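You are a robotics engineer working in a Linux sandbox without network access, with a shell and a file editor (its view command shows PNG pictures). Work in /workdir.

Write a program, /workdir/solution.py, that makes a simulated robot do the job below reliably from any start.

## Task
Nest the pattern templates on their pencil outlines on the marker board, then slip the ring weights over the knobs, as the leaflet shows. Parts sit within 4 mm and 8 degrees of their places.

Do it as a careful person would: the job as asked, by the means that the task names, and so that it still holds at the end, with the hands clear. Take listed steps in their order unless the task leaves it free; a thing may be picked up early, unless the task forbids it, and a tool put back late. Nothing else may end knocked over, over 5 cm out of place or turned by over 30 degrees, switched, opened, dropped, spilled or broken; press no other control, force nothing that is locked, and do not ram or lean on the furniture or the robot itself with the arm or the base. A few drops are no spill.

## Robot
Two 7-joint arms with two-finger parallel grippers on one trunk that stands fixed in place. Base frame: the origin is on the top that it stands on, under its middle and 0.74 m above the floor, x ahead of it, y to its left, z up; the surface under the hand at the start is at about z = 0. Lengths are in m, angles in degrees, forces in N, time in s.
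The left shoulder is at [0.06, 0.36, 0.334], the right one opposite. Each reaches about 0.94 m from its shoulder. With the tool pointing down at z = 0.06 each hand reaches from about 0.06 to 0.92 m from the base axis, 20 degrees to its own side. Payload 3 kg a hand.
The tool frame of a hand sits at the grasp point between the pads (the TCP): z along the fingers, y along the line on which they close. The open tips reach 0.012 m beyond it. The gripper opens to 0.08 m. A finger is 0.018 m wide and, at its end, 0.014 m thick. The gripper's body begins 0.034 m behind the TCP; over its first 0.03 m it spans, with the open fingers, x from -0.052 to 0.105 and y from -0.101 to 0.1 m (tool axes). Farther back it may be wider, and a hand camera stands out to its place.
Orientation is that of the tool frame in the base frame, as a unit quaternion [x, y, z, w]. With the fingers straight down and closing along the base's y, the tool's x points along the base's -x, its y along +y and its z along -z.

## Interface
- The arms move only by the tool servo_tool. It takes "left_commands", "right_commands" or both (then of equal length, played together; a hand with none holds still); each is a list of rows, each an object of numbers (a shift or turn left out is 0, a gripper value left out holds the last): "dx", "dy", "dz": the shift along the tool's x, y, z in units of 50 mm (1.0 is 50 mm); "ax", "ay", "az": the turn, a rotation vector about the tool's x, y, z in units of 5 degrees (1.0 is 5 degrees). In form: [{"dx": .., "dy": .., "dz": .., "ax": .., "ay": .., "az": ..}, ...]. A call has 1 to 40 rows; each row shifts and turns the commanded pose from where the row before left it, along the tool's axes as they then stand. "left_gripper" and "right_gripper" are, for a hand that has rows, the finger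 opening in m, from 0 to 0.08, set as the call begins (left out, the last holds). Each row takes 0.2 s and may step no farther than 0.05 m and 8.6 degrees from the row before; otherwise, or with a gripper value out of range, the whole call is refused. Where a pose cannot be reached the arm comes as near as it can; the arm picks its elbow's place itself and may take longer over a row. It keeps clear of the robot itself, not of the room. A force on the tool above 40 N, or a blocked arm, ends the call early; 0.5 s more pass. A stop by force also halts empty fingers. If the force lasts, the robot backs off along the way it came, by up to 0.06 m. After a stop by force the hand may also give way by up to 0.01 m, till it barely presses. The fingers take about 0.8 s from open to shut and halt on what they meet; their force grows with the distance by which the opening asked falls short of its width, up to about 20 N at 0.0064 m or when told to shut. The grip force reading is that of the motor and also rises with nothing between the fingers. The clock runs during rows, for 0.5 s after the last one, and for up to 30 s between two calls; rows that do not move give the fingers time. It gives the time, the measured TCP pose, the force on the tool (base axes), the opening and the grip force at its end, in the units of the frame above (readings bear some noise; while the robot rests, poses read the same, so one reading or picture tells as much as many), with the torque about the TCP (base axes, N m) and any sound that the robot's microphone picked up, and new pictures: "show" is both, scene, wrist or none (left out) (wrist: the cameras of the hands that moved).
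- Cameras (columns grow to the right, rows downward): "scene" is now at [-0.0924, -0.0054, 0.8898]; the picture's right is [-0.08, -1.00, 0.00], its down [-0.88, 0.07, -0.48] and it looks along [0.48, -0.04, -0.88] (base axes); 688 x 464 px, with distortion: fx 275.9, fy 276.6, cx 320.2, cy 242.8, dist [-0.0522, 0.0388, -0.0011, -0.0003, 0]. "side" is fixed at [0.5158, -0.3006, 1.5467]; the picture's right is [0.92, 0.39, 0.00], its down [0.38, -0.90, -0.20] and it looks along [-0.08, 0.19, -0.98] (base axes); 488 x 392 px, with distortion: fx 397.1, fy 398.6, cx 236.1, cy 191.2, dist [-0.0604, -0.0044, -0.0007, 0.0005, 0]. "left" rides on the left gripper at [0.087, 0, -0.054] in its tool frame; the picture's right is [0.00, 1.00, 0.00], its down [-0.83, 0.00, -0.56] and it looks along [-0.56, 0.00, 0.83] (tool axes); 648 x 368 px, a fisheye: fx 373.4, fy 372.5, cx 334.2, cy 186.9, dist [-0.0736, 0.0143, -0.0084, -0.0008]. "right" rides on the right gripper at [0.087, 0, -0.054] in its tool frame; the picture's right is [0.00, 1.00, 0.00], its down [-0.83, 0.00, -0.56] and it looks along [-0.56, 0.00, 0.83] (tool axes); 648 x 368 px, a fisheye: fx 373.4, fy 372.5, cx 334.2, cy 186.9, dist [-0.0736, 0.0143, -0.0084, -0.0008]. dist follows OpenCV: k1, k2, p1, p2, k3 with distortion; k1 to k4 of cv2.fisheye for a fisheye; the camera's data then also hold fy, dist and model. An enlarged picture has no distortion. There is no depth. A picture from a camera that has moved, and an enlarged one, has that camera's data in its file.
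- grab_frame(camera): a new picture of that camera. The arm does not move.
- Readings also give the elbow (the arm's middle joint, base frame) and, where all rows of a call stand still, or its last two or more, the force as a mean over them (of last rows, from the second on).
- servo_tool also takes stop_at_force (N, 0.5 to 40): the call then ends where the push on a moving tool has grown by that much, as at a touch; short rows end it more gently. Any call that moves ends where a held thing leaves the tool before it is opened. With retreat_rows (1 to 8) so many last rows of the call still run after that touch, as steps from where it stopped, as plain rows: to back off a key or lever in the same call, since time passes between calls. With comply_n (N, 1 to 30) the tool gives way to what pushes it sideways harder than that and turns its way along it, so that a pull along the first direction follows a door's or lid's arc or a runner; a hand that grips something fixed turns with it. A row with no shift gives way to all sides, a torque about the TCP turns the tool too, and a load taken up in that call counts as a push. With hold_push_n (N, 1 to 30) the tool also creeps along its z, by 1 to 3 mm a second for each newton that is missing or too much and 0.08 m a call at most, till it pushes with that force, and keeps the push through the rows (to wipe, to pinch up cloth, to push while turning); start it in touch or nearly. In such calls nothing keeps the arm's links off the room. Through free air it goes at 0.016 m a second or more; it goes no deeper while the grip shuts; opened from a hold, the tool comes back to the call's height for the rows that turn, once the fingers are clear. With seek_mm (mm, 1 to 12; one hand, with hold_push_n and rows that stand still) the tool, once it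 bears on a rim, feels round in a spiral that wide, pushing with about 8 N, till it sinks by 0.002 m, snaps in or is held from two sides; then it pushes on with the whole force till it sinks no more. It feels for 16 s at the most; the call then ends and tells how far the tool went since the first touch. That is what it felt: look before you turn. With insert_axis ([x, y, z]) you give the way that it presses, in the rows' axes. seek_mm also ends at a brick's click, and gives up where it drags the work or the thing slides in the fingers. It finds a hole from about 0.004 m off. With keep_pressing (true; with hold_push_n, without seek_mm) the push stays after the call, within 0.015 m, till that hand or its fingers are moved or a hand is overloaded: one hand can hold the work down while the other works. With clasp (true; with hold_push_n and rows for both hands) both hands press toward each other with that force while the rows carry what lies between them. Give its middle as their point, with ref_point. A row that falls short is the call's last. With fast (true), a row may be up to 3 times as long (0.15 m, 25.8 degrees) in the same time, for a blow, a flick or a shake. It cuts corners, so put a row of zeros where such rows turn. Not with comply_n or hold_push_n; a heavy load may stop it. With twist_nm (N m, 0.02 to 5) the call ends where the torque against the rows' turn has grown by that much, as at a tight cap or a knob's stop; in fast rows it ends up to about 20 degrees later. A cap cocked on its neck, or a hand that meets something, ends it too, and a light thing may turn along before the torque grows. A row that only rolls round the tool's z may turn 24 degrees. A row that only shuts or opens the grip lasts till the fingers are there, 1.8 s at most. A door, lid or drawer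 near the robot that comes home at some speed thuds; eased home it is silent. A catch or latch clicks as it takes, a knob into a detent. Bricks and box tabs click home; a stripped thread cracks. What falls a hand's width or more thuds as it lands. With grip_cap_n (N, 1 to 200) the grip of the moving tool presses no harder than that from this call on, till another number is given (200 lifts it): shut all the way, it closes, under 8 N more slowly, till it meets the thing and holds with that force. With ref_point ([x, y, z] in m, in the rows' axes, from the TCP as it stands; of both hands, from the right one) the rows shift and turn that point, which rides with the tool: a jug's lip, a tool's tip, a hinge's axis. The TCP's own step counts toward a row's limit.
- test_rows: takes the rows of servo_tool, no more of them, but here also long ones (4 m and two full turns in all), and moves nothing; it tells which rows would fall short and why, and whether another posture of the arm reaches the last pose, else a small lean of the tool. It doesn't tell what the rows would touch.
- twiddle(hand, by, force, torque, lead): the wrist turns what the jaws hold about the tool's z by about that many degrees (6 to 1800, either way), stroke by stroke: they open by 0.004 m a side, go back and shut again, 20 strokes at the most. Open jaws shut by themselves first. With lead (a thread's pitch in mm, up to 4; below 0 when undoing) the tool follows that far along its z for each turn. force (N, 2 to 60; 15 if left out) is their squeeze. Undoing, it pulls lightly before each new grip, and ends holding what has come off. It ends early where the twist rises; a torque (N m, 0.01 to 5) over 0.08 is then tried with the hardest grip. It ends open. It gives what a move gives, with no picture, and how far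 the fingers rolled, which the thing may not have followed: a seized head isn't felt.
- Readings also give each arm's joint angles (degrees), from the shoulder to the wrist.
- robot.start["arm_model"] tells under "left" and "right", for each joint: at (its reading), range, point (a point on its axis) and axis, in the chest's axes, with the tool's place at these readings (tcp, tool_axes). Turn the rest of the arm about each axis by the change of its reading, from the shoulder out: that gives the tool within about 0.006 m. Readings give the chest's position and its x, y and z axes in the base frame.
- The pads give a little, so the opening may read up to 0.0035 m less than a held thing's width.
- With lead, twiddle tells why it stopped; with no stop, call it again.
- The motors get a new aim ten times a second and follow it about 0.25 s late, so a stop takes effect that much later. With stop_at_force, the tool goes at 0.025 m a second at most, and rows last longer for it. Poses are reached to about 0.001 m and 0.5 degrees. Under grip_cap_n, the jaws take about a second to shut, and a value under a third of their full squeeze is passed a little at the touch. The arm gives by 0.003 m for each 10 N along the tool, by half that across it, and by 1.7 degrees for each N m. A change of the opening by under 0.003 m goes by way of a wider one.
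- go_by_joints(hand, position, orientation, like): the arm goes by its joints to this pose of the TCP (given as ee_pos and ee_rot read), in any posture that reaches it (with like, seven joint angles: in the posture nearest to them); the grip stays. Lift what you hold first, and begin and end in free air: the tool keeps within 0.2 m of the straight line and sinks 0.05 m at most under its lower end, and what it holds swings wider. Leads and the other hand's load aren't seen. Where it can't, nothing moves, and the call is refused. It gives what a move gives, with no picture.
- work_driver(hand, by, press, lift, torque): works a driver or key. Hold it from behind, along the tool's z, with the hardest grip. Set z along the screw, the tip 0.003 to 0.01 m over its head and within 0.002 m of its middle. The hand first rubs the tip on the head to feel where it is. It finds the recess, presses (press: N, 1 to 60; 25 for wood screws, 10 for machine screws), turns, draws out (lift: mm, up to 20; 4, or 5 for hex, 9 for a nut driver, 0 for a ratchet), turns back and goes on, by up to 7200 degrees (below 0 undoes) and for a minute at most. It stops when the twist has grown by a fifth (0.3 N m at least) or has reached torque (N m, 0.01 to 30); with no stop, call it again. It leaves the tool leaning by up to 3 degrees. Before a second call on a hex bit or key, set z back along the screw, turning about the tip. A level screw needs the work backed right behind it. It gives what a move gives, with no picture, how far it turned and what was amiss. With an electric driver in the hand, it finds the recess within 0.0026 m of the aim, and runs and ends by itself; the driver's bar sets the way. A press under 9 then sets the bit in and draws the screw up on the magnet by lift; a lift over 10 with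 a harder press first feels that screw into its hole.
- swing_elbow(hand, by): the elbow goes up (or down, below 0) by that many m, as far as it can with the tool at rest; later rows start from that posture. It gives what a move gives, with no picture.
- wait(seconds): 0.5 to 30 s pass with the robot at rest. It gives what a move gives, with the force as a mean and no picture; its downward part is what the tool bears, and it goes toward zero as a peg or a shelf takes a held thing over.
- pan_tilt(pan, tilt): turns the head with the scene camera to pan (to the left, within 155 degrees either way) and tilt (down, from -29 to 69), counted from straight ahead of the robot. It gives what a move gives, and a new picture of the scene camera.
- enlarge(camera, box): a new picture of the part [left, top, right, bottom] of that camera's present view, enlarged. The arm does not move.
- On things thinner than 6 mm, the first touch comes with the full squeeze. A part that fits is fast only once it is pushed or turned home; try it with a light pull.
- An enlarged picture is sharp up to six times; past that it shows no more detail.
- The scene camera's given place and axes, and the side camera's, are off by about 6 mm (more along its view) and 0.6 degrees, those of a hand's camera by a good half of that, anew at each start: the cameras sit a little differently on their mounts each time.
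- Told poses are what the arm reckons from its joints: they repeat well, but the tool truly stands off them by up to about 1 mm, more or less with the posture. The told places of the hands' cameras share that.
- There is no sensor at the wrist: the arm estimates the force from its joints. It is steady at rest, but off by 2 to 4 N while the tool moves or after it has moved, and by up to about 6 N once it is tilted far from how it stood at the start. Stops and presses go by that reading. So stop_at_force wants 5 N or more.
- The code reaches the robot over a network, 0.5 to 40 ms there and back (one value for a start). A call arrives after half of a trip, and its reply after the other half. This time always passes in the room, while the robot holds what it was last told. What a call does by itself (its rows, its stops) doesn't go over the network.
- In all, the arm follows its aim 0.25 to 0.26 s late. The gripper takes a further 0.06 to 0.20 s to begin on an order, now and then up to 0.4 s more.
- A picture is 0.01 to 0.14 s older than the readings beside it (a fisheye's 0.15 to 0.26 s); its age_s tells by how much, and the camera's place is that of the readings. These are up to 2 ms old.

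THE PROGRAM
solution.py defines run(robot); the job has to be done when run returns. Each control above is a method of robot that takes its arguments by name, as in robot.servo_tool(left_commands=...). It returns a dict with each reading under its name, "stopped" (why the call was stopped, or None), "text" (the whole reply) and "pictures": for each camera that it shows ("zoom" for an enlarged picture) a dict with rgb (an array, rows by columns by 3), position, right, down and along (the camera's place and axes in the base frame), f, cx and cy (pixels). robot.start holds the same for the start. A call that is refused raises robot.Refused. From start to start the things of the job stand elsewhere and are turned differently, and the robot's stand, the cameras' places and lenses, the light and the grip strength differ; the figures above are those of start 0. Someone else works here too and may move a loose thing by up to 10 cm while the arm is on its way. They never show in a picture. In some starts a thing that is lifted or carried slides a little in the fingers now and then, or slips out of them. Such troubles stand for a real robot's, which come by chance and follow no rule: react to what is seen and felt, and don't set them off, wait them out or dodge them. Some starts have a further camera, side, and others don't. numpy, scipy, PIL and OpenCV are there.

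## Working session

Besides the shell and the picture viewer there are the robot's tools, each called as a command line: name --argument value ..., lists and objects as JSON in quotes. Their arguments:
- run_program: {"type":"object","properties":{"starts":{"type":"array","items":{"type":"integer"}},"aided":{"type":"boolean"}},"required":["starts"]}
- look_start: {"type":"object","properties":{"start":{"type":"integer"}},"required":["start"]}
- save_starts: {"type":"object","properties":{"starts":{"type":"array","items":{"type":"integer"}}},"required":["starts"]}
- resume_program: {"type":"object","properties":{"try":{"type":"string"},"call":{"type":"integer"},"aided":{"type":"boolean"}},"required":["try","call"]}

Start 0 reads:
t: 0.0
left_ee_pos: [0.5048, 0.4038, 0.2798]
left_ee_rot: [0.001, 1.0, 0.0, 0.0]
left_force: [0.0, 0.0, 0.0]
left_moment: [0.0, 0.0, 0.0]
left_gripper_width: 0.08
left_grip_force: 0.0
left_joint angles: [-6.8, -13.5, 1.1, 141.9, 0.3, 51.6, -6.0]
left_elbow: [0.067, 0.3589, 0.661]
right_ee_pos: [0.625, -0.0793, 0.2647]
right_ee_rot: [0.001, 1.0, 0.0, 0.0]
right_force: [0.0, 0.0, 0.0]
right_moment: [0.0, 0.0, 0.0]
right_gripper_width: 0.08
right_grip_force: 0.0
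right_joint angles: [21.8, 17.9, 5.1, 104.9, -1.8, 57.3, 27.7]
right_elbow: [0.22, -0.2882, 0.61]
chest position: [-0.0001, 0.0001, 0.3341]
chest axes: [[1.0, 0.0, 0.0], [0.0, 1.0, 0.0], [0.0, 0.0, 1.0]]
head pan, tilt: [-4.6, 61.4]
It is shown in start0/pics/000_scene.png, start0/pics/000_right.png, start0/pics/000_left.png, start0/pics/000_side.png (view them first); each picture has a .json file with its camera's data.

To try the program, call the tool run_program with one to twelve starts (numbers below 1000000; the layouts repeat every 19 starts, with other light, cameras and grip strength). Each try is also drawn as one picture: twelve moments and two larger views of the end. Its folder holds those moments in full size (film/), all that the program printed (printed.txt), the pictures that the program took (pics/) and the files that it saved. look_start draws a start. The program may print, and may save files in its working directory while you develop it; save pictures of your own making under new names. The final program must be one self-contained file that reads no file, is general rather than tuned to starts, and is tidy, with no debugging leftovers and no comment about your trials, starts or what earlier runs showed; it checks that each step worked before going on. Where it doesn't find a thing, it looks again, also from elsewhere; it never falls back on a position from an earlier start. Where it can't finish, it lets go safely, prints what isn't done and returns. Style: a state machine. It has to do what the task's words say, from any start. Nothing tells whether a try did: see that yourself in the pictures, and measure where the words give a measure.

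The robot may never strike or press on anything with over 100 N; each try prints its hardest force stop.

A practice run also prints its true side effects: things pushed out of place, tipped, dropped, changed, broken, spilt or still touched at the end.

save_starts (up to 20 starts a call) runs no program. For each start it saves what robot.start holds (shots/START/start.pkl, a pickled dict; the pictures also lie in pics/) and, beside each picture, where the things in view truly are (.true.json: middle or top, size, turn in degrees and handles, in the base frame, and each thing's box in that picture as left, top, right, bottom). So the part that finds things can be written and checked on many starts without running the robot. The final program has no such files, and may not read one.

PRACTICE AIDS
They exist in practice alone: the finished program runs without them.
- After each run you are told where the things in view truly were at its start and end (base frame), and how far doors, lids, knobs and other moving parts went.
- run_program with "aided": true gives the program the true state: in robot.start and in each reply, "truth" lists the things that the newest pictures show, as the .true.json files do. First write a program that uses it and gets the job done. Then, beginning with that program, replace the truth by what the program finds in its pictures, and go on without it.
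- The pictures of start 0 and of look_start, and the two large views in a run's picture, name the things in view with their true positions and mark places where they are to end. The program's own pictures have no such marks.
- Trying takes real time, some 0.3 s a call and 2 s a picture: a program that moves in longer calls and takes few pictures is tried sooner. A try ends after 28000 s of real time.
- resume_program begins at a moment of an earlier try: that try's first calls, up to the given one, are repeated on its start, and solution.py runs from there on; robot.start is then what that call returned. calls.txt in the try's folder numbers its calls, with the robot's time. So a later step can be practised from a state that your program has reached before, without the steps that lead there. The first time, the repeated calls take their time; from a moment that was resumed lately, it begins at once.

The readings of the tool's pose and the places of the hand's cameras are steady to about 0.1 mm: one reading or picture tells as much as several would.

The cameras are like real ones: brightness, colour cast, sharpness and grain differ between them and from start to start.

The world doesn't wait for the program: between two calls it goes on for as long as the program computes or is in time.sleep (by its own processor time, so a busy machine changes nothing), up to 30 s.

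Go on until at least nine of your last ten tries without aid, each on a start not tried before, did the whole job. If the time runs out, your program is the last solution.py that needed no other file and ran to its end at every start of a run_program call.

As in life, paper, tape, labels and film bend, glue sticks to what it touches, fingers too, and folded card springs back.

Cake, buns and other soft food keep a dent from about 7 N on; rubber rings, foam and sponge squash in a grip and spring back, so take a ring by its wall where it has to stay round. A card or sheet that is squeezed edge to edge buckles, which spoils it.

```bash
cd /workdir; ls -laR . | head -50; cat start0/pics/*.json
```

```text
.:
total 16
drwxr-xr-x  4 agent agent 4096 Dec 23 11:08 .
drwxr-xr-x 22 root  root  4096 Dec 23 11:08 ..
drwxr-xr-x  2 agent agent 4096 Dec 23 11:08 pics
drwxr-xr-x  3 agent agent 4096 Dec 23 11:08 start0

./pics:
total 8
drwxr-xr-x 2 agent agent 4096 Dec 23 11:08 .
drwxr-xr-x 4 agent agent 4096 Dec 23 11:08 ..

./start0:
total 12
drwxr-xr-x 3 agent agent 4096 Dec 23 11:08 .
drwxr-xr-x 4 agent agent 4096 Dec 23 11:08 ..
drwxr-xr-x 2 agent agent 4096 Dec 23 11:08 pics

./start0/pics:
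total 1364
drwxr-xr-x 2 agent agent   4096 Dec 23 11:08 .
drwxr-xr-x 3 agent agent   4096 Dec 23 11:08 ..
-rw-r--r-- 1 agent agent    271 Jan  1  1970 000_left.json
-rw-r--r-- 1 agent agent 266486 Jan  1  1970 000_left.png
-rw-r--r-- 1 agent agent    276 Jan  1  1970 000_right.json
-rw-r--r-- 1 agent agent 352687 Jan  1  1970 000_right.png
-rw-r--r-- 1 agent agent    280 Jan  1  1970 000_scene.json
-rw-r--r-- 1 agent agent 421945 Jan  1  1970 000_scene.png
-rw-r--r-- 1 agent agent    278 Jan  1  1970 000_side.json
-rw-r--r-- 1 agent agent 319397 Jan  1  1970 000_side.png
{"position": [0.418, 0.404, 0.3337], "right": [0.0011, 1.0, -0.0008], "down": [0.8272, -0.0005, 0.562], "along": [0.562, -0.0013, -0.8272], "f": 373.4, "cx": 334.2, "cy": 186.9, "fy": 372.5, "dist": [-0.0736, 0.0143, -0.0084, -0.0008], "model": "fisheye", "age_s": 0.183}{"position": [0.5378, -0.0802, 0.3181], "right": [0.0013, 1.0, -0.0005], "down": [0.8272, -0.0008, 0.5619], "along": [0.5619, -0.0012, -0.8272], "f": 373.4, "cx": 334.2, "cy": 186.9, "fy": 372.5, "dist": [-0.0736, 0.0143, -0.0084, -0.0008], "model": "fisheye", "age_s": 0.166}{"position": [-0.0924, -0.0054, 0.8898], "right": [-0.0794, -0.9968, 0.0], "down": [-0.8755, 0.0698, -0.4781], "along": [0.4766, -0.038, -0.8783], "f": 275.9, "cx": 320.2, "cy": 242.8, "fy": 276.6, "dist": [-0.0522, 0.0388, -0.0011, -0.0003, 0], "model": "radial", "age_s": 0.028}{"position": [0.5158, -0.3006, 1.5467], "right": [0.9227, 0.3855, 0.0], "down": [0.3775, -0.9035, -0.2028], "along": [-0.0782, 0.1872, -0.9792], "f": 397.1, "cx": 236.1, "cy": 191.2, "fy": 398.6, "dist": [-0.0604, -0.0044, -0.0007, 0.0005, 0], "model": "radial", "age_s": 0.035}
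```

View /workdir/start0/pics/000_scene.png

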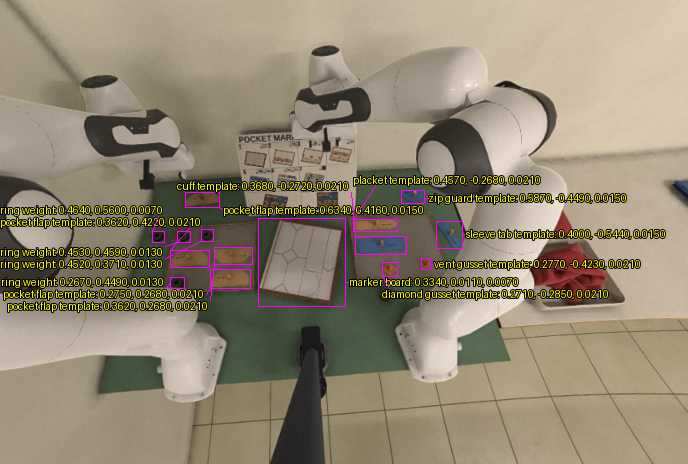

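View /workdir/start0/pics/000_right.png

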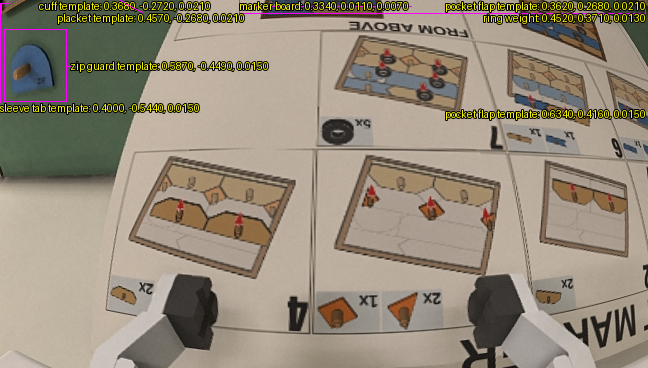

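View /workdir/start0/pics/000_left.png

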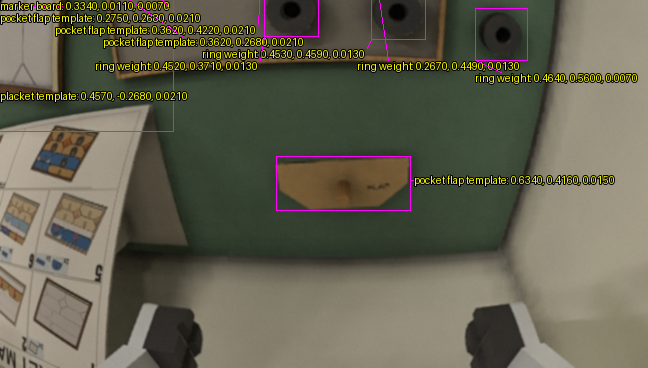

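View /workdir/start0/pics/000_side.png

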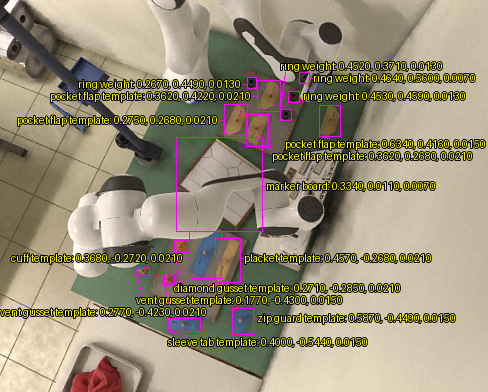

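save_starts --starts '[0,1,2,3,4,5,6,7,8,9,10,11,12,13,14,15,16,17,18]'

```text
shots/0: start.pkl, pics/000_scene.true.json, pics/000_right.true.json, pics/000_left.true.json, pics/000_side.true.json
shots/1: start.pkl, pics/000_scene.true.json, pics/000_right.true.json, pics/000_left.true.json, pics/000_side.true.json
start 2: the simulator could not run this start; take another
shots/3: start.pkl, pics/000_scene.true.json, pics/000_right.true.json, pics/000_left.true.json, pics/000_side.true.json
shots/4: start.pkl, pics/000_scene.true.json, pics/000_right.true.json, pics/000_left.true.json, pics/000_side.true.json
shots/5: start.pkl, pics/000_scene.true.json, pics/000_right.true.json, pics/000_left.true.json, pics/000_side.true.json
shots/6: start.pkl, pics/000_scene.true.json, pics/000_right.true.json, pics/000_left.true.json, pics/000_side.true.json
shots/7: start.pkl, pics/000_scene.true.json, pics/000_right.true.json, pics/000_left.true.json, pics/000_side.true.json
shots/8: start.pkl, pics/000_scene.true.json, pics/000_right.true.json, pics/000_left.true.json, pics/000_side.true.json
shots/9: start.pkl, pics/000_scene.true.json, pics/000_right.true.json, pics/000_left.true.json, pics/000_side.true.json
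shots/10: start.pkl, pics/000_scene.true.json, pics/000_right.true.json, pics/000_left.true.json, pics/000_side.true.json
shots/11: start.pkl, pics/000_scene.true.json, pics/000_right.true.json, pics/000_left.true.json, pics/000_side.true.json
shots/12: start.pkl, pics/000_scene.true.json, pics/000_right.true.json, pics/000_left.true.json, pics/000_side.true.json
shots/13: start.pkl, pics/000_scene.true.json, pics/000_right.true.json, pics/000_left.true.json, pics/000_side.true.json
shots/14: start.pkl, pics/000_scene.true.json, pics/000_right.true.json, pics/000_left.true.json, pics/000_side.true.json
shots/15: start.pkl, pics/000_scene.true.json, pics/000_right.true.json, pics/000_left.true.json, pics/000_side.true.json
shots/16: start.pkl, pics/000_scene.true.json, pics/000_right.true.json, pics/000_left.true.json, pics/000_side.true.json
shots/17: start.pkl, pics/000_scene.true.json, pics/000_right.true.json, pics/000_left.true.json, pics/000_side.true.json
shots/18: start.pkl, pics/000_scene.true.json, pics/000_right.true.json, pics/000_left.true.json, pics/000_side.true.json
```

```bash
cd /workdir; ls -R shots/0 shots/1; cat shots/0/pics/000_scene.true.json; echo; cat shots/0/pics/000_side.true.json; python -c "
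import pickle
d=pickle.load(open('shots/0/start.pkl','rb'))
for k,v in d.items():
    if k!='pictures': print(k,repr(v)[:3000])
for k,v in d['pictures'].items(): print(k,{a:(b if a!='rgb' else b.shape) for a,b in v.items()})
"; nproc; free -g; python -V; pip list 2>/dev/null
```

```text
shots/0:
pics
start.pkl

shots/0/pics:
000_left.json
000_left.png
000_left.true.json
000_right.json
000_right.png
000_right.true.json
000_scene.json
000_scene.png
000_scene.true.json
000_side.json
000_side.png
000_side.true.json

shots/1:
pics
start.pkl

shots/1/pics:
000_left.json
000_left.png
000_left.true.json
000_right.json
000_right.png
000_right.true.json
000_scene.json
000_scene.png
000_scene.true.json
000_side.json
000_side.png
000_side.true.json
{"time_s": 0.0, "things": [{"name": "marker board", "centre": [0.334, 0.011, 0.007], "size": [0.3, 0.252, 0.013], "yaw": 165.0, "tilt": 0, "foot_top_z": [0.0, 0.013], "box": [258, 218, 345, 306]}, {"name": "pocket flap template", "centre": [0.634, 0.416, 0.015], "size": [0.135, 0.059, 0.03], "yaw": 94.0, "tilt": 0, "foot_top_z": [0.0, 0.03], "box": [185, 192, 219, 207]}, {"name": "pocket flap template", "centre": [0.275, 0.268, 0.021], "size": [0.135, 0.059, 0.03], "yaw": 90.0, "tilt": 0, "foot_top_z": [0.006, 0.036], "box": [210, 269, 250, 288]}, {"name": "diamond gusset template", "centre": [0.271, -0.285, 0.021], "size": [0.054, 0.054, 0.03], "yaw": -4.0, "tilt": 0, "foot_top_z": [0.006, 0.036], "box": [382, 262, 397, 276]}, {"name": "vent gusset template", "centre": [0.177, -0.43, 0.015], "size": [0.027, 0.052, 0.03], "yaw": 125.0, "tilt": 0, "foot_top_z": [0.0, 0.03]}, {"name": "vent gusset template", "centre": [0.277, -0.423, 0.021], "size": [0.027, 0.052, 0.03], "yaw": 57.0, "tilt": 0, "foot_top_z": [0.006, 0.036], "box": [421, 258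, 430, 269]}, {"name": "pocket flap template", "centre": [0.362, 0.422, 0.021], "size": [0.135, 0.059, 0.03], "yaw": 90.0, "tilt": 0, "foot_top_z": [0.006, 0.036], "box": [170, 250, 209, 267]}, {"name": "pocket flap template", "centre": [0.362, 0.268, 0.021], "size": [0.135, 0.059, 0.03], "yaw": -90.0, "tilt": 0, "foot_top_z": [0.006, 0.036], "box": [214, 247, 252, 264]}, {"name": "cuff template", "centre": [0.368, -0.272, 0.021], "size": [0.18, 0.06, 0.03], "yaw": -90.0, "tilt": 0, "foot_top_z": [0.006, 0.036], "box": [355, 236, 406, 254]}, {"name": "zip guard template", "centre": [0.587, -0.449, 0.015], "size": [0.09, 0.06, 0.03], "yaw": 87.0, "tilt": 0, "foot_top_z": [0.0, 0.03], "box": [401, 190, 424, 203]}, {"name": "placket template", "centre": [0.457, -0.268, 0.021], "size": [0.17, 0.04, 0.03], "yaw": -90.0, "tilt": 0, "foot_top_z": [0.006, 0.036], "box": [353, 219, 397, 231]}, {"name": "sleeve tab template", "centre": [0.4, -0.544, 0.015], "size": [0.116, 0.04, 0.03], "yaw": -161.0, "tilt": 0, "foot_top_z": [0.0, 0.03], "box": [436, 221, 462, 248]}, {"name": "ring weight", "centre": [0.453, 0.459, 0.013], "size": [0.042, 0.042, 0.014], "yaw": -90.0, "tilt": 0, "foot_top_z": [0.006, 0.02], "box": [177, 231, 190, 242]}, {"name": "ring weight", "centre": [0.267, 0.449, 0.013], "size": [0.042, 0.042, 0.014], "yaw": -86.0, "tilt": 0, "foot_top_z": [0.006, 0.02], "box": [170, 277, 184, 288]}, {"name": "ring weight", "centre": [0.464, 0.56, 0.007], "size": [0.042, 0.042, 0.014], "yaw": -76.0, "tilt": 0, "foot_top_z": [0.0, 0.014], "box": [152, 231, 164, 242]}, {"name": "ring weight", "centre": [0.452, 0.371, 0.013], "size": [0.042, 0.042, 0.014], "yaw": 1.0, "tilt": 0, "foot_top_z": [0.006, 0.02], "box": [201, 229, 213, 241]}]}
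{"time_s": 0.0, "things": [{"name": "marker board", "centre": [0.334, 0.011, 0.007], "size": [0.3, 0.252, 0.013], "yaw": 165.0, "tilt": 0, "foot_top_z": [0.0, 0.013], "box": [176, 137, 262, 231]}, {"name": "pocket flap template", "centre": [0.634, 0.416, 0.015], "size": [0.135, 0.059, 0.03], "yaw": 94.0, "tilt": 0, "foot_top_z": [0.0, 0.03], "box": [319, 105, 340, 136]}, {"name": "pocket flap template", "centre": [0.275, 0.268, 0.021], "size": [0.135, 0.059, 0.03], "yaw": 90.0, "tilt": 0, "foot_top_z": [0.006, 0.036], "box": [224, 104, 247, 135]}, {"name": "diamond gusset template", "centre": [0.271, -0.285, 0.021], "size": [0.054, 0.054, 0.03], "yaw": -4.0, "tilt": 0, "foot_top_z": [0.006, 0.036], "box": [174, 240, 187, 252]}, {"name": "vent gusset template", "centre": [0.177, -0.43, 0.015], "size": [0.027, 0.052, 0.03], "yaw": 125.0, "tilt": 0, "foot_top_z": [0.0, 0.03], "box": [136, 267, 149, 275]}, {"name": "vent gusset template", "centre": [0.277, -0.423, 0.021], "size": [0.027, 0.052, 0.03], "yaw": 57.0, "tilt": 0, "foot_top_z": [0.006, 0.036], "box": [164, 273, 174, 284]}, {"name": "pocket flap template", "centre": [0.362, 0.422, 0.021], "size": [0.135, 0.059, 0.03], "yaw": 90.0, "tilt": 0, "foot_top_z": [0.006, 0.036], "box": [257, 80, 280, 111]}, {"name": "pocket flap template", "centre": [0.362, 0.268, 0.021], "size": [0.135, 0.059, 0.03], "yaw": -90.0, "tilt": 0, "foot_top_z": [0.006, 0.036], "box": [246, 114, 268, 146]}, {"name": "cuff template", "centre": [0.368, -0.272, 0.021], "size": [0.18, 0.06, 0.03], "yaw": -90.0, "tilt": 0, "foot_top_z": [0.006, 0.036], "box": [189, 231, 221, 278]}, {"name": "zip guard template", "centre": [0.587, -0.449, 0.015], "size": [0.09, 0.06, 0.03], "yaw": 87.0, "tilt": 0, "foot_top_z": [0.0, 0.03], "box": [232, 308, 253, 334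]}, {"name": "placket template", "centre": [0.457, -0.268, 0.021], "size": [0.17, 0.04, 0.03], "yaw": -90.0, "tilt": 0, "foot_top_z": [0.006, 0.036], "box": [215, 238, 240, 282]}, {"name": "sleeve tab template", "centre": [0.4, -0.544, 0.015], "size": [0.116, 0.04, 0.03], "yaw": -161.0, "tilt": 0, "foot_top_z": [0.0, 0.03], "box": [168, 318, 200, 331]}, {"name": "ring weight", "centre": [0.453, 0.459, 0.013], "size": [0.042, 0.042, 0.014], "yaw": -90.0, "tilt": 0, "foot_top_z": [0.006, 0.02], "box": [288, 91, 299, 102]}, {"name": "ring weight", "centre": [0.267, 0.449, 0.013], "size": [0.042, 0.042, 0.014], "yaw": -86.0, "tilt": 0, "foot_top_z": [0.006, 0.02], "box": [247, 77, 256, 88]}, {"name": "ring weight", "centre": [0.464, 0.56, 0.007], "size": [0.042, 0.042, 0.014], "yaw": -76.0, "tilt": 0, "foot_top_z": [0.0, 0.014], "box": [299, 72, 309, 83]}, {"name": "ring weight", "centre": [0.452, 0.371, 0.013], "size": [0.042, 0.042, 0.014], "yaw": 1.0, "tilt": 0, "foot_top_z": [0.006, 0.02], "box": [280, 109, 291, 120]}]}stopped None
text 't: 0.0\nleft_ee_pos: [0.5048, 0.4038, 0.2798]\nleft_ee_rot: [0.001, 1.0, 0.0, 0.0]\nleft_force: [0.0, 0.0, 0.0]\nleft_moment: [0.0, 0.0, 0.0]\nleft_gripper_width: 0.08\nleft_grip_force: 0.0\nleft_joint angles: [-6.8, -13.5, 1.1, 141.9, 0.3, 51.6, -6.0]\nleft_elbow: [0.067, 0.3589, 0.661]\nright_ee_pos: [0.625, -0.0793, 0.2647]\nright_ee_rot: [0.001, 1.0, 0.0, 0.0]\nright_force: [0.0, 0.0, 0.0]\nright_moment: [0.0, 0.0, 0.0]\nright_gripper_width: 0.08\nright_grip_force: 0.0\nright_joint angles: [21.8, 17.9, 5.1, 104.9, -1.8, 57.3, 27.7]\nright_elbow: [0.22, -0.2882, 0.61]\nchest position: [-0.0001, 0.0001, 0.3341]\nchest axes: [[1.0, 0.0, 0.0], [0.0, 1.0, 0.0], [0.0, 0.0, 1.0]]\nhead pan, tilt: [-4.6, 61.4]'
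t 0.0
left_ee_pos [0.5048, 0.4038, 0.2798]
left_ee_rot [0.001, 1.0, 0.0, 0.0]
left_force [0.0, 0.0, 0.0]
left_moment [0.0, 0.0, 0.0]
left_gripper_width 0.08
left_grip_force 0.0
left_joint angles [-6.8, -13.5, 1.1, 141.9, 0.3, 51.6, -6.0]
left_elbow [0.067, 0.3589, 0.661]
right_ee_pos [0.625, -0.0793, 0.2647]
right_ee_rot [0.001, 1.0, 0.0, 0.0]
right_force [0.0, 0.0, 0.0]
right_moment [0.0, 0.0, 0.0]
right_gripper_width 0.08
right_grip_force 0.0
right_joint angles [21.8, 17.9, 5.1, 104.9, -1.8, 57.3, 27.7]
right_elbow [0.22, -0.2882, 0.61]
chest position [-0.0001, 0.0001, 0.3341]
chest axes [[1.0, 0.0, 0.0], [0.0, 1.0, 0.0], [0.0, 0.0, 1.0]]
head pan, tilt [-4.6, 61.4]
arm_model {'left': {'at': [-6.77, -13.49, 1.09, 141.87, 0.35, 51.61, -5.98], 'range': [[-164.0, 164.0], [-99.0, 99.0], [-164.0, 164.0], [6.0, 174.0], [-164.0, 164.0], [-33.0, 179.0], [-209.0, 119.0]], 'point': [[0.06, 0.36, 0.0], [0.06, 0.36, 0.0], [-0.0132, 0.3513, 0.3073], [0.0666, 0.3592, 0.3266], [0.417, 0.395, 0.1528], [0.417, 0.395, 0.1528], [0.5046, 0.4041, 0.0458]], 'axis': [[0.0, 0.0, -1.0], [-0.118, 0.993, 0.0], [0.2316, 0.0275, -0.9724], [-0.0995, 0.995, 0.0044], [-0.7797, -0.0808, 0.6209], [-0.1033, 0.9947, -0.0003], [-0.0001, 0.0003, 1.0]], 'slides': [False, False, False, False, False, False, False], 'tcp': [0.5046, 0.404, -0.0542], 'tool_axes': [[-1.0, 0.0009, -0.0001], [0.0009, 1.0, -0.0003], [0.0001, -0.0003, -1.0]]}, 'right': {'at': [21.79, 17.85, 5.06, 104.9, -1.83, 57.31, 27.68], 'range': [[-164.0, 164.0], [-99.0, 99.0], [-164.0, 164.0], [6.0, 174.0], [-164.0, 164.0], [-33.0, 179.0], [-209.0, 119.0]], 'point': [[0.06, -0.36, 0.0], [0.06, -0.36, 0.0], [0.15, -0.324, 0.3008], [0.2199, -0.2882, 0.2756], [0.547, -0.1202, 0.1377], [0.547, -0.1202, 0.1377], [0.625, -0.0794, 0.0307]], 'axis': [[0.0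, 0.0, 1.0], [-0.3712, 0.9285, 0.0], [0.2847, 0.1138, 0.9518], [-0.4478, 0.8937, 0.0271], [0.7459, 0.3901, -0.5399], [-0.4633, 0.8862, 0.0002], [0.0, 0.0003, -1.0]], 'slides': [False, False, False, False, False, False, False], 'tcp': [0.625, -0.0793, -0.0693], 'tool_axes': [[-1.0, 0.0014, 0.0], [0.0014, 1.0, 0.0003], [0.0, 0.0003, -1.0]]}}
scene {'position': array([-0.0924, -0.0054,  0.8898]), 'right': array([-0.0794, -0.9968,  0.    ]), 'down': array([-0.8755,  0.0698, -0.4781]), 'along': array([ 0.4766, -0.038 , -0.8783]), 'f': 275.9, 'cx': 320.2, 'cy': 242.8, 'fy': 276.6, 'dist': array([-0.0522,  0.0388, -0.0011, -0.0003,  0.    ]), 'model': 'radial', 'age_s': 0.028, 'rgb': (464, 688, 3)}
right {'position': array([ 0.5378, -0.0802,  0.3181]), 'right': array([ 1.3e-03,  1.0e+00, -5.0e-04]), 'down': array([ 8.272e-01, -8.000e-04,  5.619e-01]), 'along': array([ 0.5619, -0.0012, -0.8272]), 'f': 373.4, 'cx': 334.2, 'cy': 186.9, 'fy': 372.5, 'dist': array([-0.0736,  0.0143, -0.0084, -0.0008]), 'model': 'fisheye', 'age_s': 0.166, 'rgb': (368, 648, 3)}
left {'position': array([0.418 , 0.404 , 0.3337]), 'right': array([ 1.1e-03,  1.0e+00, -8.0e-04]), 'down': array([ 8.272e-01, -5.000e-04,  5.620e-01]), 'along': array([ 0.562 , -0.0013, -0.8272]), 'f': 373.4, 'cx': 334.2, 'cy': 186.9, 'fy': 372.5, 'dist': array([-0.0736,  0.0143, -0.0084, -0.0008]), 'model': 'fisheye', 'age_s': 0.183, 'rgb': (368, 648, 3)}
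side {'position': array([ 0.5158, -0.3006,  1.5467]), 'right': array([0.9227, 0.3855, 0.    ]), 'down': array([ 0.3775, -0.9035, -0.2028]), 'along': array([-0.0782,  0.1872, -0.9792]), 'f': 397.1, 'cx': 236.1, 'cy': 191.2, 'fy': 398.6, 'dist': array([-0.0604, -0.0044, -0.0007,  0.0005,  0.    ]), 'model': 'radial', 'age_s': 0.035, 'rgb': (392, 488, 3)}
2
               total        used        free      shared  buff/cache   available
Mem:               3           0           3           0           0           3
Swap:              0           0           0
Python 3.13.15
```

```bash
cd /workdir; cat > mont.py <<'E'
import pickle,cv2,numpy as np,glob,json
S=[s for s in range(19) if s!=2]
for k in range(0,18,6):
    ims=[]
    for s in S[k:k+6]:
        d=pickle.load(open(f'shots/{s}/start.pkl','rb'))
        im=d['pictures']['scene']['rgb'][:,:,::-1].copy()
        print(s,im.shape,list(d['pictures']),d['pictures']['scene']['position'],d['pictures']['scene']['f'],d['head pan, tilt'],d['left_ee_pos'],d['right_ee_pos'],d['chest position'],d['pictures']['left']['rgb'].shape,d['pictures']['left']['f'])
        im=cv2.resize(im,(688,464))
        cv2.putText(im,str(s),(10,30),0,1,(0,0,255),2)
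        ims.append(im)
    cv2.imwrite(f'pics/m{k}.png',np.vstack([np.hstack(ims[i:i+2]) for i in (0,2,4)]))
E
python mont.py; python -c "import cv2,scipy,numpy;print(cv2.__version__,scipy.__version__,numpy.__version__)"
```

```text
0 (464, 688, 3) ['scene', 'right', 'left', 'side'] [-0.0924 -0.0054  0.8898] 275.9 [-4.6, 61.4] [0.5048, 0.4038, 0.2798] [0.625, -0.0793, 0.2647] [-0.0001, 0.0001, 0.3341] (368, 648, 3) 373.4
4.12.0 1.16.1 2.3.5Traceback (most recent call last):
  File "/workdir/mont.py", line 8, in <module>
    print(s,im.shape,list(d['pictures']),d['pictures']['scene']['position'],d['pictures']['scene']['f'],d['head pan, tilt'],d['left_ee_pos'],d['right_ee_pos'],d['chest position'],d['pictures']['left']['rgb'].shape,d['pictures']['left']['f'])
                                                                                                        ~^^^^^^^^^^^^^^^^^^
KeyError: 'head pan, tilt'
```

View /workdir/pics/m0.png

```text
The path /workdir/pics/m0.png does not exist. Please provide a valid path.
```

```bash
cd /workdir; sed -i "s/d\['head pan, tilt'\]/d.get('head pan, tilt')/" mont.py; python mont.py;  python -c "
import pickle
d=pickle.load(open('shots/1/start.pkl','rb'))
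for k,v in d.items():
    if k!='pictures': print(k,repr(v)[:3000])
for k,v in d['pictures'].items(): print(k,{a:(b if a!='rgb' else b.shape) for a,b in v.items()})
"
```

```text
0 (464, 688, 3) ['scene', 'right', 'left', 'side'] [-0.0924 -0.0054  0.8898] 275.9 [-4.6, 61.4] [0.5048, 0.4038, 0.2798] [0.625, -0.0793, 0.2647] [-0.0001, 0.0001, 0.3341] (368, 648, 3) 373.4
1 (464, 688, 3) ['scene', 'right', 'left', 'side'] [ 0.2461 -0.9281  0.7628] 425.2 None [0.5342, 0.2204, 0.2686] [0.606, -0.3108, 0.3147] [0.0001, 0.0001, 0.334] (368, 648, 3) 373.4
3 (464, 688, 3) ['scene', 'right', 'left', 'side'] [-0.0708 -0.8662  0.777 ] 463.4 None [0.5155, 0.215, 0.3171] [0.5077, -0.224, 0.2796] [0.0001, -0.0001, 0.3339] (368, 648, 3) 373.4
4 (464, 688, 3) ['scene', 'right', 'left', 'side'] [ 0.5497 -0.7021  1.0621] 470.3 None [0.6631, 0.1539, 0.2927] [0.4222, -0.3403, 0.2755] [-0.0, -0.0, 0.3339] (368, 648, 3) 373.4
5 (464, 688, 3) ['scene', 'right', 'left', 'side'] [-0.0985  0.0111  0.8852] 300.9 [10.2, 65.5] [0.4376, 0.4861, 0.346] [0.5347, 0.0826, 0.3271] [-0.0002, 0.0, 0.334] (368, 648, 3) 373.4
6 (464, 688, 3) ['scene', 'right', 'left', 'side'] [0.5695 0.0725 1.5893] 591.6 None [0.378, 0.4869, 0.3109] [0.5606, 0.0324, 0.3291] [-0.0, 0.0001, 0.3339] (368, 648, 3) 373.4
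7 (464, 688, 3) ['scene', 'right', 'left', 'side'] [ 0.5246 -0.5833  0.9509] 452.4 None [0.3189, 0.4805, 0.3305] [0.5566, 0.0992, 0.2892] [-0.0, -0.0001, 0.334] (368, 648, 3) 373.4
8 (464, 688, 3) ['scene', 'right', 'left', 'side'] [-0.0965 -0.0184  0.8882] 286.9 [-16.2, 62.8] [0.6309, 0.2365, 0.3046] [0.52, -0.207, 0.3378] [0.0001, 0.0001, 0.334] (368, 648, 3) 373.4
9 (464, 688, 3) ['scene', 'right', 'left', 'side'] [-0.0949  0.0159  0.889 ] 285.6 [13.7, 62.0] [0.4828, 0.4665, 0.3261] [0.633, 0.0244, 0.3201] [-0.0, 0.0002, 0.334] (368, 648, 3) 373.4
10 (464, 688, 3) ['scene', 'right', 'left', 'side'] [-0.0758 -1.1888  0.9461] 616.2 None [0.6214, 0.1454, 0.308] [0.4789, -0.2258, 0.3148] [0.0, -0.0001, 0.3341] (368, 648, 3) 373.4
11 (464, 688, 3) ['scene', 'right', 'left', 'side'] [ 0.5363 -0.677   0.7916] 426.4 None [0.3871, 0.5677, 0.3397] [0.4838, 0.0302, 0.3323] [-0.0001, -0.0, 0.3338] (368, 648, 3) 373.4
12 (464, 688, 3) ['scene', 'right', 'left', 'side'] [ 0.3148 -0.3448  1.2038] 430.4 None [0.5521, 0.1144, 0.3034] [0.4851, -0.3151, 0.2983] [-0.0001, -0.0, 0.3341] (368, 648, 3) 373.4
13 (464, 688, 3) ['scene', 'right', 'left', 'side'] [ 0.0205 -0.8478  0.8441] 504.4 None [0.4826, 0.2063, 0.3052] [0.5811, -0.2894, 0.2924] [0.0001, 0.0001, 0.3339] (368, 648, 3) 373.4
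14 (464, 688, 3) ['scene', 'right', 'left', 'side'] [ 0.319  -0.8685  0.8834] 445.2 None [0.596, 0.1272, 0.2961] [0.5451, -0.3223, 0.241] [0.0001, -0.0001, 0.334] (368, 648, 3) 373.4
15 (464, 688, 3) ['scene', 'right', 'left', 'side'] [ 0.2112 -1.0173  0.7611] 436.2 None [0.5896, 0.1104, 0.3057] [0.5385, -0.2952, 0.2848] [-0.0, 0.0002, 0.334] (368, 648, 3) 373.4
16 (464, 688, 3) ['scene', 'right', 'left', 'side'] [-0.094  -0.0083  0.8886] 340.0 [-7.1, 62.4] [0.4446, 0.2864, 0.3243] [0.6029, -0.1456, 0.2407] [-0.0, 0.0001, 0.3341] (368, 648, 3) 373.4
17 (464, 688, 3) ['scene', 'right', 'left', 'side'] [ 0.2849 -1.0203  0.7052] 467.2 None [0.5987, 0.2142, 0.3401] [0.5168, -0.3372, 0.2599] [-0.0, -0.0001, 0.3339] (368, 648, 3) 373.4
18 (464, 688, 3) ['scene', 'right', 'left', 'side'] [ 0.5291 -0.677   0.8492] 454.5 None [0.4848, 0.4499, 0.2973] [0.6869, -0.0342, 0.2811] [-0.0, -0.0001, 0.334] (368, 648, 3) 373.4
stopped None
text 't: 0.0\nleft_ee_pos: [0.5342, 0.2204, 0.2686]\nleft_ee_rot: [0.001, 1.0, 0.0, 0.0]\nleft_force: [0.0, 0.0, 0.0]\nleft_moment: [0.0, 0.0, 0.0]\nleft_gripper_width: 0.08\nleft_grip_force: 0.0\nleft_joint angles: [11.4, -4.6, 4.9, 133.9, 0.5, 50.6, 16.0]\nleft_elbow: [0.1138, 0.3419, 0.656]\nright_ee_pos: [0.606, -0.3108, 0.3147]\nright_ee_rot: [-0.001, 1.0, 0.0, 0.0]\nright_force: [0.0, 0.0, 0.0]\nright_moment: [0.0, 0.0, 0.0]\nright_gripper_width: 0.08\nright_grip_force: 0.0\nright_joint angles: [4.1, 1.1, 1.1, 119.9, 0.0, 59.0, 5.0]\nright_elbow: [0.148, -0.352, 0.648]\nchest position: [0.0001, 0.0001, 0.334]\nchest axes: [[1.0, -0.0002, 0.0], [0.0002, 1.0, 0.0], [0.0, 0.0, 1.0]]'
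t 0.0
left_ee_pos [0.5342, 0.2204, 0.2686]
left_ee_rot [0.001, 1.0, 0.0, 0.0]
left_force [0.0, 0.0, 0.0]
left_moment [0.0, 0.0, 0.0]
left_gripper_width 0.08
left_grip_force 0.0
left_joint angles [11.4, -4.6, 4.9, 133.9, 0.5, 50.6, 16.0]
left_elbow [0.1138, 0.3419, 0.656]
right_ee_pos [0.606, -0.3108, 0.3147]
right_ee_rot [-0.001, 1.0, 0.0, 0.0]
right_force [0.0, 0.0, 0.0]
right_moment [0.0, 0.0, 0.0]
right_gripper_width 0.08
right_grip_force 0.0
right_joint angles [4.1, 1.1, 1.1, 119.9, 0.0, 59.0, 5.0]
right_elbow [0.148, -0.352, 0.648]
chest position [0.0001, 0.0001, 0.334]
chest axes [[1.0, -0.0002, 0.0], [0.0002, 1.0, 0.0], [0.0, 0.0, 1.0]]
arm_model {'left': {'at': [11.44, -4.58, 4.93, 133.94, 0.49, 50.62, 16.01], 'range': [[-164.0, 164.0], [-99.0, 99.0], [-164.0, 164.0], [6.0, 174.0], [-164.0, 164.0], [-33.0, 179.0], [-209.0, 119.0]], 'point': [[0.06, 0.36, 0.0], [0.06, 0.36, 0.0], [0.0353, 0.365, 0.315], [0.1142, 0.3418, 0.3216], [0.4496, 0.2446, 0.1417], [0.4496, 0.2446, 0.1417], [0.5341, 0.2204, 0.0347]], 'axis': [[0.0, 0.0, -1.0], [0.1984, 0.9801, 0.0], [0.0782, -0.0158, -0.9968], [0.2816, 0.9595, 0.0069], [-0.7429, 0.2135, 0.6344], [0.2764, 0.961, 0.0003], [-0.0001, -0.0003, 1.0]], 'slides': [False, False, False, False, False, False, False], 'tcp': [0.5341, 0.2204, -0.0653], 'tool_axes': [[-1.0, 0.0007, 0.0], [0.0007, 1.0, 0.0003], [0.0001, 0.0003, -1.0]]}, 'right': {'at': [4.1, 1.06, 1.05, 119.89, 0.01, 59.0, 5.01], 'range': [[-164.0, 164.0], [-99.0, 99.0], [-164.0, 164.0], [6.0, 174.0], [-164.0, 164.0], [-33.0, 179.0], [-209.0, 119.0]], 'point': [[0.06, -0.36, 0.0], [0.06, -0.36, 0.0], [0.0658, -0.3596, 0.316], [0.148, -0.3522, 0.3145], [0.5182, -0.3188, 0.1877], [0.5182, -0.3188, 0.1877], [0.606, -0.3108, 0.0808]], 'axis': [[0.0, 0.0, 1.0], [-0.0715, 0.9974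, 0.0], [0.0185, 0.0013, 0.9998], [-0.0898, 0.996, 0.0003], [0.8541, 0.0772, -0.5143], [-0.0897, 0.996, 0.0005], [0.0007, 0.0005, -1.0]], 'slides': [False, False, False, False, False, False, False], 'tcp': [0.606, -0.3107, -0.0192], 'tool_axes': [[-1.0, -0.0023, -0.0007], [-0.0023, 1.0, 0.0005], [0.0007, 0.0005, -1.0]]}}
scene {'position': array([ 0.2461, -0.9281,  0.7628]), 'right': array([ 0.9987, -0.0518,  0.    ]), 'down': array([-0.0366, -0.7064, -0.7068]), 'along': array([ 0.0366,  0.7059, -0.7074]), 'f': 425.2, 'cx': 320.2, 'cy': 242.8, 'fy': 426.3, 'dist': array([-0.0522,  0.0388, -0.0011, -0.0003,  0.    ]), 'model': 'radial', 'age_s': 0.096, 'rgb': (464, 688, 3)}
right {'position': array([ 0.5199, -0.3107,  0.3676]), 'right': array([-0.0023,  1.    ,  0.0012]), 'down': array([0.8267, 0.0012, 0.5627]), 'along': array([ 0.5627,  0.0023, -0.8267]), 'f': 373.4, 'cx': 334.2, 'cy': 186.9, 'fy': 372.5, 'dist': array([-0.0736,  0.0143, -0.0084, -0.0008]), 'model': 'fisheye', 'age_s': 0.211, 'rgb': (368, 648, 3)}
left {'position': array([0.4479, 0.2202, 0.3227]), 'right': array([6.0e-04, 1.0e+00, 1.3e-03]), 'down': array([ 0.8271, -0.0012,  0.5622]), 'along': array([ 5.622e-01,  7.000e-04, -8.271e-01]), 'f': 373.4, 'cx': 334.2, 'cy': 186.9, 'fy': 372.5, 'dist': array([-0.0736,  0.0143, -0.0084, -0.0008]), 'model': 'fisheye', 'age_s': 0.173, 'rgb': (368, 648, 3)}
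side {'position': array([ 0.0655, -0.0178,  1.1485]), 'right': array([-0.1619, -0.9868,  0.    ]), 'down': array([-0.9659,  0.1585, -0.2046]), 'along': array([ 0.2019, -0.0331, -0.9789]), 'f': 433.3, 'cx': 236.1, 'cy': 191.2, 'fy': 434.9, 'dist': array([-0.0604, -0.0044, -0.0007,  0.0005,  0.    ]), 'model': 'radial', 'age_s': 0.09, 'rgb': (392, 488, 3)}
```

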